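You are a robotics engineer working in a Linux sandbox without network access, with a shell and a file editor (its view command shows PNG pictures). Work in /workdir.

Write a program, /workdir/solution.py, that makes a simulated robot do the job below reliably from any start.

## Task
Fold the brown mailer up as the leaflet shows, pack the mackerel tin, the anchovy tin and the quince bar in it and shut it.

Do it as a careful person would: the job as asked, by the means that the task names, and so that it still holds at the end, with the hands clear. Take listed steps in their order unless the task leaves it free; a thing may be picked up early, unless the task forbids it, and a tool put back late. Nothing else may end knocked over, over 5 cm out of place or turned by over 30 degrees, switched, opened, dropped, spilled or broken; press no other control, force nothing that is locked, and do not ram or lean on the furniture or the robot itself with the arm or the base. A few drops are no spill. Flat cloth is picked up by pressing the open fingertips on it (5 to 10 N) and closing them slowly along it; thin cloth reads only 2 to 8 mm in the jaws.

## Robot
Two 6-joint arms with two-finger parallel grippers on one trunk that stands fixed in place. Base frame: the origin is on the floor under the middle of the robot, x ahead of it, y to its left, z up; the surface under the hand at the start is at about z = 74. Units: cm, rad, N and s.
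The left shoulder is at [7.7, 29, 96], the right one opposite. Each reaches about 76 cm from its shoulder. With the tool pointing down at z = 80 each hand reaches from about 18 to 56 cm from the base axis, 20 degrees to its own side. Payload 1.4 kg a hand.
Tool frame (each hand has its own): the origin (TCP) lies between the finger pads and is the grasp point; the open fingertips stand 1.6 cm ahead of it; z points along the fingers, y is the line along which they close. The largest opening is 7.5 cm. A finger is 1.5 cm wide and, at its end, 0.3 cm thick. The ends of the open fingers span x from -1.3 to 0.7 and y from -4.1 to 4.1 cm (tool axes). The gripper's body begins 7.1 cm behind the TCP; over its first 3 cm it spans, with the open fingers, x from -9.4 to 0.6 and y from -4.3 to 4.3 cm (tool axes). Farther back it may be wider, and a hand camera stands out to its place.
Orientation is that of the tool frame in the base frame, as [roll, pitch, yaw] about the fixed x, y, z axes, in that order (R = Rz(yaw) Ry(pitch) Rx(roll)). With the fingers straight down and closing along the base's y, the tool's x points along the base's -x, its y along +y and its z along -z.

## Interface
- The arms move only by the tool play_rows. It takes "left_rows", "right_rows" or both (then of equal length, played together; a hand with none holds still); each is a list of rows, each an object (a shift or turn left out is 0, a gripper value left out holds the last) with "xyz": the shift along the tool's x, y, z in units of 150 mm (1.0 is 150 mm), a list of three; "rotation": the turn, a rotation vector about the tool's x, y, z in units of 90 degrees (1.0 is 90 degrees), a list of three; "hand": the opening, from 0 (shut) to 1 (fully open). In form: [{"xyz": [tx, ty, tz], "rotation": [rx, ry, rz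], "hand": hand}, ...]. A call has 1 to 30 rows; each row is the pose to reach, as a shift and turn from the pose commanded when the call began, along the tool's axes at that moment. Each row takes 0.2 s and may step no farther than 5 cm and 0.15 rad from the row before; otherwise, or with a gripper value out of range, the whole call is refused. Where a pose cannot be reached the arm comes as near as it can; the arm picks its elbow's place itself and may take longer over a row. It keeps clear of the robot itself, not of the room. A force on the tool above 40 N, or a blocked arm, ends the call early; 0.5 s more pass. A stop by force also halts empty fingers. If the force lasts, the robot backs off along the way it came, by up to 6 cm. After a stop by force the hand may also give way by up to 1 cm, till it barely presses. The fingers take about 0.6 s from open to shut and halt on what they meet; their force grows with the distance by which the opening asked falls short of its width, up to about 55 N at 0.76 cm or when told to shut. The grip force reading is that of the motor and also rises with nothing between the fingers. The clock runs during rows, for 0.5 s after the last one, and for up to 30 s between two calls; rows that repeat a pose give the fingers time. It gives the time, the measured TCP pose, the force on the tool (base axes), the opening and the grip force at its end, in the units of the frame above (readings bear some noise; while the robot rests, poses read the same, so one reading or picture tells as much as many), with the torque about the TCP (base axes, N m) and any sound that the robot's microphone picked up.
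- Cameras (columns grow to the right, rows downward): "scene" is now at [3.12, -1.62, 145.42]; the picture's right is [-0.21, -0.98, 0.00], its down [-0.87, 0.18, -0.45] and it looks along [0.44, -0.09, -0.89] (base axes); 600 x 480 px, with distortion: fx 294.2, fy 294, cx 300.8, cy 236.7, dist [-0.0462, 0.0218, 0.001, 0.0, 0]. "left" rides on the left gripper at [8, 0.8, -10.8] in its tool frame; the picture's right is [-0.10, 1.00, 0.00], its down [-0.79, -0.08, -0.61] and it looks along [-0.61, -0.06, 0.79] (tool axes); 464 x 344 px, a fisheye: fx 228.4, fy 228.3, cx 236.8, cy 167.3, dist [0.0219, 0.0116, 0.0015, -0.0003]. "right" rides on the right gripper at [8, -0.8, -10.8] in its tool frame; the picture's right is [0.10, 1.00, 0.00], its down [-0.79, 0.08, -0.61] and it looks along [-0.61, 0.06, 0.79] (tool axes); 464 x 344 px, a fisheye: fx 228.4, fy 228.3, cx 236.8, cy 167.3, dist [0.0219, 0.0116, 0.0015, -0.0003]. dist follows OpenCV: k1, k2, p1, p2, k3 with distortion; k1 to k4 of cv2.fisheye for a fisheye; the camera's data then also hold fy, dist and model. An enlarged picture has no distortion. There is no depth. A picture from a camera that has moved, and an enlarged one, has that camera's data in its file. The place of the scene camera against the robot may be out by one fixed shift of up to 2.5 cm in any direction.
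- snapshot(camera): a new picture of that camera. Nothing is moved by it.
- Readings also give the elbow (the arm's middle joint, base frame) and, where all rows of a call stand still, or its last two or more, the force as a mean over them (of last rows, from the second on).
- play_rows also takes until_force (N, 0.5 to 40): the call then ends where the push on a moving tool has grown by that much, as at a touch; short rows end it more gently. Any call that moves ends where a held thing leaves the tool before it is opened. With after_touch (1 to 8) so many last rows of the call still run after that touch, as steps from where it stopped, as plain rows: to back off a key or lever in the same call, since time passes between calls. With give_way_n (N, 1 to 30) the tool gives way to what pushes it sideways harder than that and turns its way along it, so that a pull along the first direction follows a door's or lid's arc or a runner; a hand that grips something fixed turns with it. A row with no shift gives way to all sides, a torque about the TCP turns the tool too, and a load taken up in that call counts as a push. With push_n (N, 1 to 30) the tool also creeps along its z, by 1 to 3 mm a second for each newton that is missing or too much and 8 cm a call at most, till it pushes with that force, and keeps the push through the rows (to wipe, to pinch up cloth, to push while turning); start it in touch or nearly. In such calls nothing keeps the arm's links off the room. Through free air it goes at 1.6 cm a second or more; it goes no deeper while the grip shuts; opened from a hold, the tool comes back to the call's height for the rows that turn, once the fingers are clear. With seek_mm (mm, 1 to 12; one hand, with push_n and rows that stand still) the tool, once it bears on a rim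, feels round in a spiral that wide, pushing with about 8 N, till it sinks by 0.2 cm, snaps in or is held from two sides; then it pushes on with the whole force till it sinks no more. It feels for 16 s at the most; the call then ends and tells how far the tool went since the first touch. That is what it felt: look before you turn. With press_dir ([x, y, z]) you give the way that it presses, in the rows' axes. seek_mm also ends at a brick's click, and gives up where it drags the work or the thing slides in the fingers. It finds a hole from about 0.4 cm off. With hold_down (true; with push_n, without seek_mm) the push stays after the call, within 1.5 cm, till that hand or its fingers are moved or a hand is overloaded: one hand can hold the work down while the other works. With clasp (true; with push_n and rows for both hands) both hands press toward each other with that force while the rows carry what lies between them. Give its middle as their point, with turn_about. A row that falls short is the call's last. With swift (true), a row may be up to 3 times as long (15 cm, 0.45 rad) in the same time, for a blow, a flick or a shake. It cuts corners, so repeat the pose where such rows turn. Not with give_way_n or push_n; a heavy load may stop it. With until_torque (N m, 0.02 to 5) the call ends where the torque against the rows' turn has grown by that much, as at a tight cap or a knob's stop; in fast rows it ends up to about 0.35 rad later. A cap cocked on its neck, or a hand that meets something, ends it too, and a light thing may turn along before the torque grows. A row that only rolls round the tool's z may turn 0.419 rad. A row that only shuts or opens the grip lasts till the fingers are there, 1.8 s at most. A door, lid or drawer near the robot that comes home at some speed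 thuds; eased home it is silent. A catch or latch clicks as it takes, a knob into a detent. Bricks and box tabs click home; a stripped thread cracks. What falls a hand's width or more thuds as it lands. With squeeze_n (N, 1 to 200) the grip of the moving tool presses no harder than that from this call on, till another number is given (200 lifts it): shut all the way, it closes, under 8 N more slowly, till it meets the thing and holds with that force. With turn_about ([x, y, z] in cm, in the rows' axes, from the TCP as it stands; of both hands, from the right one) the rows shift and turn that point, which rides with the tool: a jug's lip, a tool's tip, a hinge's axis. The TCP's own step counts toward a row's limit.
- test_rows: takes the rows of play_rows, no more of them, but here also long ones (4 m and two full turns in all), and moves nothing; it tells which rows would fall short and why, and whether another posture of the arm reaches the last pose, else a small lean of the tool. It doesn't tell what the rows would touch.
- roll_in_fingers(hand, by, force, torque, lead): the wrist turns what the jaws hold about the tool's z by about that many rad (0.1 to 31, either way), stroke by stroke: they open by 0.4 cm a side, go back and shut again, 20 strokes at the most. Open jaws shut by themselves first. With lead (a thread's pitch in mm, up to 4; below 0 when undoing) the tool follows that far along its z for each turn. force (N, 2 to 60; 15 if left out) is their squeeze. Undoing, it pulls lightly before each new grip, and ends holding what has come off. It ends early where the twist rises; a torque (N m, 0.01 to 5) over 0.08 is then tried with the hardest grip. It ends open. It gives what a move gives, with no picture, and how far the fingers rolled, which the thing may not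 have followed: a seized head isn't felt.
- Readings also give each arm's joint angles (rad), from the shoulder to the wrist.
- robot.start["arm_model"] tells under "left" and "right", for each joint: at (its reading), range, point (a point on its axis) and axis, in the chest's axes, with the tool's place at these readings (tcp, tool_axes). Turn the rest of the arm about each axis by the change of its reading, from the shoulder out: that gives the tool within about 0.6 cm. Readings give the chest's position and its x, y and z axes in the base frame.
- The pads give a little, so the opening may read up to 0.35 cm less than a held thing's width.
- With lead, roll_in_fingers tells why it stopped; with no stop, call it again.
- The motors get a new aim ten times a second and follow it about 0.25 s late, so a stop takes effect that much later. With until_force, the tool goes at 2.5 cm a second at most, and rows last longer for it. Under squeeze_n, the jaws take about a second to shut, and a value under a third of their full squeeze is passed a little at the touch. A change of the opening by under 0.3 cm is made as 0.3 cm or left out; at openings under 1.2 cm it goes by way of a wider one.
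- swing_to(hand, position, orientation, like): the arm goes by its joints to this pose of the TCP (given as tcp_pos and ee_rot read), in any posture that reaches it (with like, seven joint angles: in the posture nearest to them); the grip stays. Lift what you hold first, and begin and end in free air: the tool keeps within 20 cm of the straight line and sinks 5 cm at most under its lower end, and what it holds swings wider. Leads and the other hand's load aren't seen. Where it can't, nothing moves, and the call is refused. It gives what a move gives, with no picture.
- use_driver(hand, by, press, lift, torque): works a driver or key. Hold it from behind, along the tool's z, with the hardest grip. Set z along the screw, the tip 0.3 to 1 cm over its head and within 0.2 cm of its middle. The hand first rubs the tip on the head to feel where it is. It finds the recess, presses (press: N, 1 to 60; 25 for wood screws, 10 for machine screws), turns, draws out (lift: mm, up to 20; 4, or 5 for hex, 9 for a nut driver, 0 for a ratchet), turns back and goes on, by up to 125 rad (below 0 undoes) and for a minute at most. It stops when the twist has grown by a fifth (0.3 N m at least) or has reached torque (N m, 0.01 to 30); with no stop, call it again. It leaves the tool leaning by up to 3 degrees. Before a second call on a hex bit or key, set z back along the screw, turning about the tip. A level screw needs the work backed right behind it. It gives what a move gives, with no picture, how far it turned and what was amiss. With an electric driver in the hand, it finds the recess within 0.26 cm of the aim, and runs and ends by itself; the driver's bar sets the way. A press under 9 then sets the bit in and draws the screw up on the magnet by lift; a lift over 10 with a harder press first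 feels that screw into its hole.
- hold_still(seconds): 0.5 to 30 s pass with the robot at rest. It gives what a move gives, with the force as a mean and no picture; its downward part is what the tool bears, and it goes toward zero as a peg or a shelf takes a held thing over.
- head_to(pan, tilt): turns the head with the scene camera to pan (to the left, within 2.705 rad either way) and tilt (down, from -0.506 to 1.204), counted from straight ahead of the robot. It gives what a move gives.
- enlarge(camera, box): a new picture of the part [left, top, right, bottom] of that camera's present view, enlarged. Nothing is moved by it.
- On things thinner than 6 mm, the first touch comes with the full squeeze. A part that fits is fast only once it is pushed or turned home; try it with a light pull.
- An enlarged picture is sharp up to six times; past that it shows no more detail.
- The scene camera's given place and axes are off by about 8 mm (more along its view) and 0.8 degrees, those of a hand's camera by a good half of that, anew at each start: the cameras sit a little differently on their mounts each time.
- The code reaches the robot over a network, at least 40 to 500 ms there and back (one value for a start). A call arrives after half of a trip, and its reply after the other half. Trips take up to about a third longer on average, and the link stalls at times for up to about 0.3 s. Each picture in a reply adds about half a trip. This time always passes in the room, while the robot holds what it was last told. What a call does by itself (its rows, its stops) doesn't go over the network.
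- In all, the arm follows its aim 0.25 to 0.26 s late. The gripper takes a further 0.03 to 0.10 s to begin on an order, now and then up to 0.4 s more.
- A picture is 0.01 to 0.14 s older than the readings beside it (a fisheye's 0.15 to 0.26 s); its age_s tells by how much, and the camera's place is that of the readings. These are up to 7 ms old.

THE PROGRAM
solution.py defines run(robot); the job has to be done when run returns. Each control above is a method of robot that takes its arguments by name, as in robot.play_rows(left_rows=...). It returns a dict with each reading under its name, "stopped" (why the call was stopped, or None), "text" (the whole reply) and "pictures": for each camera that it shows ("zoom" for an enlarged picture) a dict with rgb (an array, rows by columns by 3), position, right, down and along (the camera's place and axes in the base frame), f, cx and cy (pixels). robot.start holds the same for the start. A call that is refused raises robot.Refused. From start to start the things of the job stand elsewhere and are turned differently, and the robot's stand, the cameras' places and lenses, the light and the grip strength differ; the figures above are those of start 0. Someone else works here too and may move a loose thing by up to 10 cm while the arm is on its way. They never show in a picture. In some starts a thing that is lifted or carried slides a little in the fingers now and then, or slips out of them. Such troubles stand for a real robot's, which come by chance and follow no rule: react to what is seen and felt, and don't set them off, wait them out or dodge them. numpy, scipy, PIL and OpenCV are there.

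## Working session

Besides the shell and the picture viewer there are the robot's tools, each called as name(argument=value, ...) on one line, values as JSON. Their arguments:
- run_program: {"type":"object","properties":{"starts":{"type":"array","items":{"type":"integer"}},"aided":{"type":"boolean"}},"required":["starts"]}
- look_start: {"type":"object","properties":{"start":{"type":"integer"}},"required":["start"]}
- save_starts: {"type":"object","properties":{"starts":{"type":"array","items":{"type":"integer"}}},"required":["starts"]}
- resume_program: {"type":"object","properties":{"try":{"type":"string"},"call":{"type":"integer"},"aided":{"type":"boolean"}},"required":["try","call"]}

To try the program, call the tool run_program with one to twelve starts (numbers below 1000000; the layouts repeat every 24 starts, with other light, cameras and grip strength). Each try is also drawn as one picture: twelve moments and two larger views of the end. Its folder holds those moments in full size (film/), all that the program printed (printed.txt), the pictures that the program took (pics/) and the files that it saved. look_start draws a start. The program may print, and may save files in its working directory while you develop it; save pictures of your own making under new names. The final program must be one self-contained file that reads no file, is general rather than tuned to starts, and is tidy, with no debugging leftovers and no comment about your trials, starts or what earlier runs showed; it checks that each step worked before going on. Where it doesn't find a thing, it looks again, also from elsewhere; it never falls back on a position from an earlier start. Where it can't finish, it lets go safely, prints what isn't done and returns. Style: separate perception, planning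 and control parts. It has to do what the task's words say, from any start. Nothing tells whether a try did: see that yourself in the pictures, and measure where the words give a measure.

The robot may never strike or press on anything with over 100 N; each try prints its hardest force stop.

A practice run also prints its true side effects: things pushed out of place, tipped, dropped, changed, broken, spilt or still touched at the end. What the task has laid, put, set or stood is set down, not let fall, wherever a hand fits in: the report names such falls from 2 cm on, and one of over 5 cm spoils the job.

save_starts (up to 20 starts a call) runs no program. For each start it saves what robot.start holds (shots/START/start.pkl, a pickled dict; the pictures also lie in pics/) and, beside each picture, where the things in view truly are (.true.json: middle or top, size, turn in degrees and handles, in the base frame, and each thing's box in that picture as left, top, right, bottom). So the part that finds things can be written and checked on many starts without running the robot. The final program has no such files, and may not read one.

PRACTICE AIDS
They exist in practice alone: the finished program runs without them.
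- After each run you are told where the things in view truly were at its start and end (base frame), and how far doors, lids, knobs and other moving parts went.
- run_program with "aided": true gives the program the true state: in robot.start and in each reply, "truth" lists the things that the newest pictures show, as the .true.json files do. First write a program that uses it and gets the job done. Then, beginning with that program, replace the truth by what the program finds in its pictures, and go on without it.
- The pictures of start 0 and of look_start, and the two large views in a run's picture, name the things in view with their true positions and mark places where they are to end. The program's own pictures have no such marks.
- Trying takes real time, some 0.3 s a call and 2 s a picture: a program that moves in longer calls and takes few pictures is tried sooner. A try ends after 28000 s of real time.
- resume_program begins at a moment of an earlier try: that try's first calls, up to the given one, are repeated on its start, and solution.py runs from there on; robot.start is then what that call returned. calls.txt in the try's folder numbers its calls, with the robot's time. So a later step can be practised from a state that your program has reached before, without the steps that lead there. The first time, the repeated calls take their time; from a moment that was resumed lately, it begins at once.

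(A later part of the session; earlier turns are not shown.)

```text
truly, at the start (base frame, cm): brown mailer middle [39.9, 8.4, 74.1], turned -51.0 degrees; mackerel tin middle [51.2, 43.2, 75.0], turned -78.0 degrees; brown mailer inside top [40.2, 8.6, 74.3], turned -51.0 degrees; anchovy tin middle [35.6, 39.1, 74.9], turned 57.0 degrees; quince bar middle [41.9, -26.9, 74.9], turned -54.0 degrees; brown mailer front wall middle [32.5, 2.4, 74.1], turned to 0.0 degrees (shut 90.0, open 0.0); brown mailer right front ear middle [40.6, -7.5, 74.1], turned to -0.0 degrees (shut 90.0, open 0.0); brown mailer left wall top middle [29.1, 21.6, 74.1], turned to 0.0 degrees (shut 90.0, open 0.0); brown mailer left inner wall middle [27.0, 24.2, 74.1], turned to 0.0 degrees (shut 90.0, open 0.0); brown mailer left outer wall middle [31.3, 18.9, 74.1], turned to 0.0 degrees (shut 90.0, open 0.0); brown mailer left back ear middle [39.1, 24.3, 74.1], turned to 0.0 degrees (shut 90.0, open 0.0); brown mailer left front ear middle [24.4, 12.4, 74.1], turned to -0.0 degrees (shut 90.0, open 0.0); brown mailer right outer wall middle [48.4, -2.1, 74.1], turned to 0.0 degrees (shut 90.0, open 0.0); brown mailer left lid wing middle [47.4, 29.4, 74.1], turned to 0.0 degrees (shut 90.0, open 0.0); brown mailer back wall middle [47.3, 14.4, 74.1], turned to -0.0 degrees (shut 90.0, open 0.0); brown mailer right wall top middle [50.6, -4.8, 74.1], turned to 0.0 degrees (shut 90.0, open 0.0)
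truly, at the end (base frame, cm): brown mailer middle [41.4, -0.5, 74.1], turned -85.0 degrees; brown mailer left wall top middle [40.5, 9.5, 80.5], turned to 80.7 degrees (shut 90.0, open 0.0); brown mailer right wall top middle [42.3, -10.4, 80.5], turned to 80.5 degrees (shut 90.0, open 0.0); brown mailer left outer wall middle [40.4, 9.8, 77.3], turned to 89.6 degrees (shut 90.0, open 0.0); brown mailer left inner wall middle [40.5, 9.1, 77.5], turned to 98.5 degrees (shut 90.0, open 0.0); brown mailer right outer wall middle [42.4, -10.8, 77.3], turned to 89.6 degrees (shut 90.0, open 0.0); brown mailer left lid wing middle [40.6, 8.5, 77.9], turned to 95.3 degrees (shut 90.0, open 0.0); brown mailer right inner wall middle [42.3, -10.1, 77.5], turned to 98.8 degrees (shut 90.0, open 0.0); brown mailer right lid wing middle [42.2, -9.1, 77.9], turned to 103.3 degrees (shut 90.0, open 0.0)
truly, parts that move: brown mailer front wall turns from 90 (shut) to 0 (open) degrees: 0 at the start, 0 to 150.4 on the way, 89.3 at the end; brown mailer right front ear turns from 90 (shut) to 0 (open) degrees: -0 at the start, -31.9 to 172 on the way, 89.6 at the end; brown mailer left wall top turns from 90 (shut) to 0 (open) degrees: 0 at the start, 0 to 99.1 on the way, 80.7 at the end; brown mailer left inner wall turns from 90 (shut) to 0 (open) degrees: 0 at the start, 0 to 109.8 on the way, 98.5 at the end; brown mailer left outer wall turns from 90 (shut) to 0 (open) degrees: 0 at the start, 0 to 90.4 on the way, 89.6 at the end; brown mailer left back ear turns from 90 (shut) to 0 (open) degrees: 0 at the start, -30.5 to 172 on the way, 89.6 at the end; brown mailer left front ear turns from 90 (shut) to 0 (open) degrees: -0 at the start, -31.9 to 172 on the way,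 89.6 at the end; brown mailer right outer wall turns from 90 (shut) to 0 (open) degrees: 0 at the start, 0 to 90.4 on the way, 89.6 at the end
98 Trying to lay the blank ready: the right fingers stand 0.0 cm apart, which does not fit the quince bar.
437 The mailer is folded, packed and shut.

start 115: the program ran to its end; ended at 861 s after 417 calls; force stops 0; side effects: none; picture: runs/095_start115/film.png
truly, at the start (base frame, cm): brown mailer middle [40.8, -2.8, 74.1], turned -115.0 degrees; mackerel tin middle [36.1, 35.2, 75.0], turned 35.0 degrees; brown mailer inside top [41.1, -3.0, 74.3], turned -115.0 degrees; anchovy tin middle [54.4, 22.8, 74.9], turned -69.0 degrees; quince bar middle [51.5, -41.7, 74.9], turned -101.0 degrees; brown mailer right wall top middle [33.7, -18.2, 74.1], turned to 0.0 degrees (shut 90.0, open 0.0); brown mailer right outer wall middle [35.1, -15.1, 74.1], turned to 0.0 degrees (shut 90.0, open 0.0); brown mailer right inner wall middle [32.3, -21.3, 74.1], turned to 0.0 degrees (shut 90.0, open 0.0); brown mailer right back ear middle [44.0, -18.4, 74.1], turned to 0.0 degrees (shut 90.0, open 0.0); brown mailer right front ear middle [26.8, -10.6, 74.1], turned to -0.0 degrees (shut 90.0, open 0.0); brown mailer left front ear middle [37.6, 12.8, 74.1], turned to -0.0 degrees (shut 90.0, open 0.0); brown mailer back wall middle [49.5, -6.8, 74.1], turned to -0.0 degrees (shut 90.0, open 0.0); brown mailer right lid wing middle [53.3, -21.2, 74.1], turned to 0.0 degrees (shut 90.0, open 0.0); brown mailer front wall middle [32.1, 1.2, 74.1], turned to 0.0 degrees (shut 90.0, open 0.0); brown mailer left outer wall middle [46.4, 9.5, 74.1], turned to 0.0 degrees (shut 90.0, open 0.0); brown mailer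 left wall top middle [47.8, 12.6, 74.1], turned to 0.0 degrees (shut 90.0, open 0.0)
truly, at the end (base frame, cm): brown mailer middle [42.7, 0.3, 74.1], turned -87.0 degrees; brown mailer left wall top middle [42.2, 10.3, 80.5], turned to 81.7 degrees (shut 90.0, open 0.0); brown mailer right wall top middle [43.1, -9.7, 80.5], turned to 81.7 degrees (shut 90.0, open 0.0); brown mailer left outer wall middle [42.2, 10.6, 77.3], turned to 89.6 degrees (shut 90.0, open 0.0); brown mailer left inner wall middle [42.2, 9.9, 77.4], turned to 97.6 degrees (shut 90.0, open 0.0); brown mailer right outer wall middle [43.2, -10.1, 77.3], turned to 89.6 degrees (shut 90.0, open 0.0); brown mailer right inner wall middle [43.1, -9.4, 77.4], turned to 97.5 degrees (shut 90.0, open 0.0); brown mailer right lid wing middle [43.1, -8.4, 77.9], turned to 103.3 degrees (shut 90.0, open 0.0)
truly, parts that move: brown mailer right wall top turns from 90 (shut) to 0 (open) degrees: 0 at the start, 0 to 99.3 on the way, 81.7 at the end; brown mailer right outer wall turns from 90 (shut) to 0 (open) degrees: 0 at the start, 0 to 90.4 on the way, 89.6 at the end; brown mailer right inner wall turns from 90 (shut) to 0 (open) degrees: 0 at the start, 0 to 110.5 on the way, 97.5 at the end; brown mailer right back ear turns from 90 (shut) to 0 (open) degrees: 0 at the start, -31.6 to 171.9 on the way, 89.6 at the end; brown mailer right front ear turns from 90 (shut) to 0 (open) degrees: -0 at the start, -28.7 to 172 on the way, 89.6 at the end; brown mailer left front ear turns from 90 (shut) to 0 (open) degrees: -0 at the start, -28.7 to 171.9 on the way, 89.6 at the end; brown mailer back wall turns from 90 (shut) to 0 (open) degrees: -0 at the start, -0 to 150.3 on the way, 91.2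 at the end; brown mailer right lid wing turns from 90 (shut) to 0 (open) degrees: 0 at the start, 0 to 172 on the way, 103.3 at the end
417 The mailer is folded, packed and shut.

start 117: the program ran to its end; ended at 688 s after 388 calls; force stops 0; side effects: none; picture: runs/095_start117/film.png
truly, at the start (base frame, cm): brown mailer middle [39.4, 12.7, 74.1], turned -90.0 degrees; mackerel tin middle [54.9, 34.2, 75.0], turned 148.0 degrees; brown mailer inside top [39.8, 12.7, 74.3], turned -90.0 degrees; anchovy tin middle [41.9, 44.9, 74.9], turned -150.0 degrees; quince bar middle [54.9, -18.5, 74.9], turned 168.0 degrees; brown mailer right front ear middle [29.8, -0.1, 74.1], turned to -0.0 degrees (shut 90.0, open 0.0); brown mailer right outer wall middle [39.3, -0.8, 74.1], turned to 0.0 degrees (shut 90.0, open 0.0); brown mailer right wall top middle [39.2, -4.3, 74.1], turned to 0.0 degrees (shut 90.0, open 0.0); brown mailer right inner wall middle [39.2, -7.7, 74.1], turned to 0.0 degrees (shut 90.0, open 0.0); brown mailer front wall middle [29.8, 12.8, 74.1], turned to 0.0 degrees (shut 90.0, open 0.0); brown mailer left front ear middle [30.0, 25.6, 74.1], turned to -0.0 degrees (shut 90.0, open 0.0); brown mailer left inner wall middle [39.5, 33.1, 74.1], turned to 0.0 degrees (shut 90.0, open 0.0); brown mailer left wall top middle [39.5, 29.7, 74.1], turned to 0.0 degrees (shut 90.0, open 0.0); brown mailer left outer wall middle [39.5, 26.2, 74.1], turned to 0.0 degrees (shut 90.0, open 0.0); brown mailer right back ear middle [48.7, -0.2, 74.1], turned to 0.0 degrees (shut 90.0, open 0.0); brown mailer left back ear middle [48.9, 25.5, 74.1], turned to 0.0 degrees (shut 90.0, open 0.0)
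truly, at the end (base frame, cm): brown mailer middle [42.5, 0.2, 74.1], turned -87.0 degrees; brown mailer left wall top middle [42.0, 10.2, 80.5], turned to 80.4 degrees (shut 90.0, open 0.0); brown mailer left outer wall middle [41.9, 10.5, 77.3], turned to 89.6 degrees (shut 90.0, open 0.0); brown mailer right wall top middle [43.0, -9.8, 80.5], turned to 80.3 degrees (shut 90.0, open 0.0); brown mailer left inner wall middle [42.0, 9.8, 77.5], turned to 98.8 degrees (shut 90.0, open 0.0); brown mailer left lid wing middle [42.0, 9.1, 77.9], turned to 95.1 degrees (shut 90.0, open 0.0); brown mailer right outer wall middle [43.1, -10.2, 77.3], turned to 89.6 degrees (shut 90.0, open 0.0); brown mailer right inner wall middle [43.0, -9.5, 77.5], turned to 99.0 degrees (shut 90.0, open 0.0); brown mailer right lid wing middle [43.0, -8.5, 77.9], turned to 103.3 degrees (shut 90.0, open 0.0)
truly, parts that move: brown mailer right front ear turns from 90 (shut) to 0 (open) degrees: -0 at the start, -29.6 to 172 on the way, 89.6 at the end; brown mailer right outer wall turns from 90 (shut) to 0 (open) degrees: 0 at the start, 0 to 90.4 on the way, 89.6 at the end; brown mailer right wall top turns from 90 (shut) to 0 (open) degrees: 0 at the start, 0 to 99.3 on the way, 80.3 at the end; brown mailer right inner wall turns from 90 (shut) to 0 (open) degrees: 0 at the start, -0.1 to 109.9 on the way, 99 at the end; brown mailer front wall turns from 90 (shut) to 0 (open) degrees: 0 at the start, 0 to 149.6 on the way, 89.2 at the end; brown mailer left front ear turns from 90 (shut) to 0 (open) degrees: -0 at the start, -29.6 to 165.7 on the way, 89.6 at the end; brown mailer left inner wall turns from 90 (shut) to 0 (open) degrees: 0 at the start, 0 to 99 on the way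, 98.8 at the end; brown mailer left wall top turns from 90 (shut) to 0 (open) degrees: 0 at the start, 0 to 99.1 on the way, 80.4 at the end
388 The mailer is folded, packed and shut.
```

```bash
cd /workdir && ls && ls runs | tail -15 && wc -l src/*.py
```

```text
__pycache__
dev
log.txt
pics
py
runs
shots
solution.py
src
start0
tmp
094_start81
094_start88
094_start95
095_start100
095_start101
095_start102
095_start104
095_start105
095_start107
095_start108
095_start110
095_start115
095_start117
095_start97
095_start99
   285 src/0_base.py
   322 src/1_percep.py
   131 src/2_fit.py
   815 src/3_plan.py
   309 src/4_arms.py
   376 src/5_job.py
  2238 total
```

```bash
cd /workdir && cat src/2_fit.py
```

```text
# ---- The mailer while it is folded

CORNER_PANELS = np.concatenate([[index] * len(panel.outline) for index, panel in enumerate(PANELS.values())])
CORNERS = np.array([(*corner, 0.0) for panel in PANELS.values() for corner in panel.outline])
PANEL_LOW, PANEL_HIGH = (np.array([bound(panel.outline, axis=0) for panel in PANELS.values()]) for bound in (np.min, np.max))
# For each kind of crease: its least and greatest angle, and the degrees that move its far edge by a cm.
CREASE_KINDS = {'front': (-3, 120, 9), 'back': (-3, 110, 2.5), 'lid': (-30, 93, 3.5), 'flap': (-15, 130, 9),
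                'ear': (-30, 150, 9), 'wing': (-15, 175, 9), 'outer': (0, 95, 5), 'top': (0, 100, 9), 'inner': (0, 120, 9),
                'tilt': (0, 15, 4)}
POSE_KINDS = {'x': (-999, 999, 1), 'y': (-999, 999, 1), 'yaw': (-999, 999, 3.5)}


def blurred(image, spread):
    return cv2.GaussianBlur(np.float32(image), (0, 0), spread)


class CardEvidence:
    """What a picture tells of the mailer: where card hides the table, and where cut edges show as dashes."""

    def __init__(self, view, near):
        self.view, self.scale = view, view.focal[0] / math.dist(view.place[0], (near['x'], near['y'], TABLE + 4))
        tones = np.float32(view.tones - view.table_tone())
        goods = np.max([colour_evidence(tones, good.colour) for good in GOODS], axis=0) * (tones[..., 0] > -1.2)
        self.goods = np.float32(blurred(goods, 0.4 * self.scale) > 0.4) * view.open
        known = (blurred(self.goods, 0.25 * self.scale) < 0.2) * view.open * self.over_table()
        bare = (tones[..., 1] < 0.24) * known
        table = blurred(tones[..., 1] * bare, 2 * self.scale) / (blurred(bare, 2 * self.scale) + 0.02)
        self.card = np.float32((2 * ramp(tones[..., 1] - table, 0.09, 0.23) - 1) * known)
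        disc = cv2.getStructuringElement(cv2.MORPH_ELLIPSE, 2 * (int(0.8 * self.scale) | 1,))
        red = tones @ np.float32([1, 1 / 2, -1 / 3])  # in which the lid's print is faint
        light, dark = (blurred(cv2.morphologyEx(red, kind, disc), 0.2 * self.scale)
                       for kind in (cv2.MORPH_TOPHAT, cv2.MORPH_BLACKHAT))
        dashes = (ramp(np.sqrt(light * dark), 0.04, 0.13) - 0.15) * known
        self.dashes = {False: np.float32(dashes), True: blurred(cv2.dilate(np.float32(dashes), disc), 0.4 * self.scale)}

    def over_table(self):
        """The part of the picture beyond the table's near edge."""
        rim = np.vstack([np.linspace((26, -60, TABLE), (26, 60, TABLE), 30), np.linspace((80, 60, TABLE), (80, -60, TABLE), 30)])
        return cv2.fillPoly(np.zeros_like(self.view.open), [np.int32(self.view.pixels(rim))], 1)

    def silhouette(self, rotations, shifts):
        """A mask that is 2 on the lid and its flap, and 1 on the rest of the mailer."""
        corners = np.einsum('nij,nj->ni', rotations[CORNER_PANELS], CORNERS) + shifts[CORNER_PANELS]
        pixels, mask = np.int32(16 * self.view.pixels(corners)), np.zeros_like(self.view.open)
        for shade, index in sorted((1 + (name in ('lid', 'flap')), index) for index, name in enumerate(PANELS)):
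            cv2.fillConvexPoly(mask, pixels[CORNER_PANELS == index], shade, shift=4)
        return mask

    def plain_edges(self, rotations, shifts):
        """A mask of the cut edges that face the camera and that no panel hides."""
        eyes = np.einsum('nji,nj->ni', rotations, self.view.place[0] - shifts)
        sights = eyes[EDGE_PANELS] - EDGE_POINTS
        facing = (sights * EDGE_OUTWARD).sum(1) > 0.45 * np.linalg.norm(sights, axis=1)
        points, along = (np.einsum('nij,nj->ni', rotations[EDGE_PANELS[facing]], part[facing])
                         for part in (EDGE_POINTS, EDGE_DIRECTIONS))
        points += shifts[EDGE_PANELS[facing]]
        flat = (points - shifts[:, None]) @ rotations
        part = flat[..., 2:] / (flat[..., 2:] - eyes[:, None, 2:] + 1e-9)
        crossing = flat[..., :2] + part * (eyes[:, None, :2] - flat[..., :2])
        hidden = ((crossing > PANEL_LOW[:, None]) & (crossing < PANEL_HIGH[:, None]) & (part > 0.001)).all(2).any(0)
        strokes = self.view.pixels(np.stack([points - 0.35 * along, points + 0.35 * along], 1)[~hidden])
        return cv2.polylines(np.zeros_like(self.view.open), np.int32(16 * strokes), False, 1, round(0.3 * self.scale), shift=4)

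    def score(self, mailer, rough=False):
        """In square cm: the card and dashes that a shape explains, less the table and goods that it would hide."""
        placed = mailer.placements()
        mask = self.silhouette(*placed)
        terms = (1, self.card, mask), (-1, self.goods, mask >> 1), (3.5, self.dashes[rough], self.plain_edges(*placed))
        return sum(weight * cv2.mean(image, part)[0] * cv2.countNonZero(part) for weight, image, part in terms) / self.scale ** 2

    def misfit(self, mailer):
        """The square cm of table in a shape's silhouette and of card that adjoins it, but for thin seams."""
        mask = self.silhouette(*mailer.placements())
        near = cv2.distanceTransform(1 - mask, cv2.DIST_L2, 3) < 2 * self.scale
        wrong = np.where(mask, self.card < -0.5, near & (self.card > 0.5))
        return cv2.morphologyEx(np.uint8(wrong), cv2.MORPH_OPEN, np.ones(2 * (round(0.6 * self.scale),))).sum() / self.scale ** 2


def climb(merit, mailer, kinds, steps):
    """Pattern search for the greatest merit, with steps that move an edge by so many cm."""
    low, high, per_cm = np.array(list(kinds.values()), float).T

    def rated(values):
        values = np.clip(values, low, high)
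        return merit(mailer.but(dict(zip(kinds, values)))), tuple(values)

    def explored(best, step):
        for change in np.diag(step * per_cm):
            ahead = rated(best[1] + change)
            best = ahead if ahead > best else max(best, rated(best[1] - change))
        return best

    best = rated([mailer[name] for name in kinds])
    for step in steps:
        found = explored(best, step)
        while found[0] > best[0] + 0.02:
            best, found = found, explored(rated(2 * np.array(found[1]) - best[1]), step)
            if found[0] <= best[0] + 0.02:
                found = explored(best, step)
    return mailer.but(dict(zip(kinds, best[1])))


def fit_mailer(evidence, guesses, unsure):
    """The pose and the angles of the unsure creases that best explain a picture, near the first guess if in doubt."""
    kinds = {**POSE_KINDS, **{crease: CREASE_KINDS[crease.split()[-1]] for crease in unsure}}

    def merit(mailer, rough=True):
        surprise = sum(math.log1p((wrap(mailer[name] - guesses[0][name]) / kind[2]) ** 2) for name, kind in kinds.items())
        return evidence.score(mailer, rough) - 0.4 * surprise

    def swept(mailer):
        for crease in unsure:
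            low, high, per_cm = kinds[crease]
            mailer = max([mailer] + [mailer.but({crease: angle}) for angle in np.arange(low, high, max(0.7 * per_cm, 4))], key=merit)
        return climb(merit, mailer, kinds, (1, 0.4))

    starts = guesses + [climb(merit, guess, POSE_KINDS, (2, 0.7)) for guess in guesses]
    best = climb(lambda mailer: merit(mailer, False), swept(max(map(swept, starts), key=merit)), kinds, (0.25, 0.1))
    return best.but({'yaw': wrap(best['yaw'])})


def likely_placings(evidence, shape, count=3):
    """The poses all over the table in which a shape covers the most card."""
    grid = itertools.product(range(28, 66, 5), range(-35, 46, 5))
    scores = [(evidence.score(shape.but({'x': x, 'y': y}), True), x, y) for x, y in grid]
    _, x, y = max(scores)
    turns = [climb(lambda mailer: evidence.score(mailer, True), shape.but({'x': x, 'y': y, 'yaw': yaw}), POSE_KINDS, (4, 1.5))
             for yaw in range(-180, 180, 30)]
    return sorted(turns, key=evidence.score, reverse=True)[:count]
```

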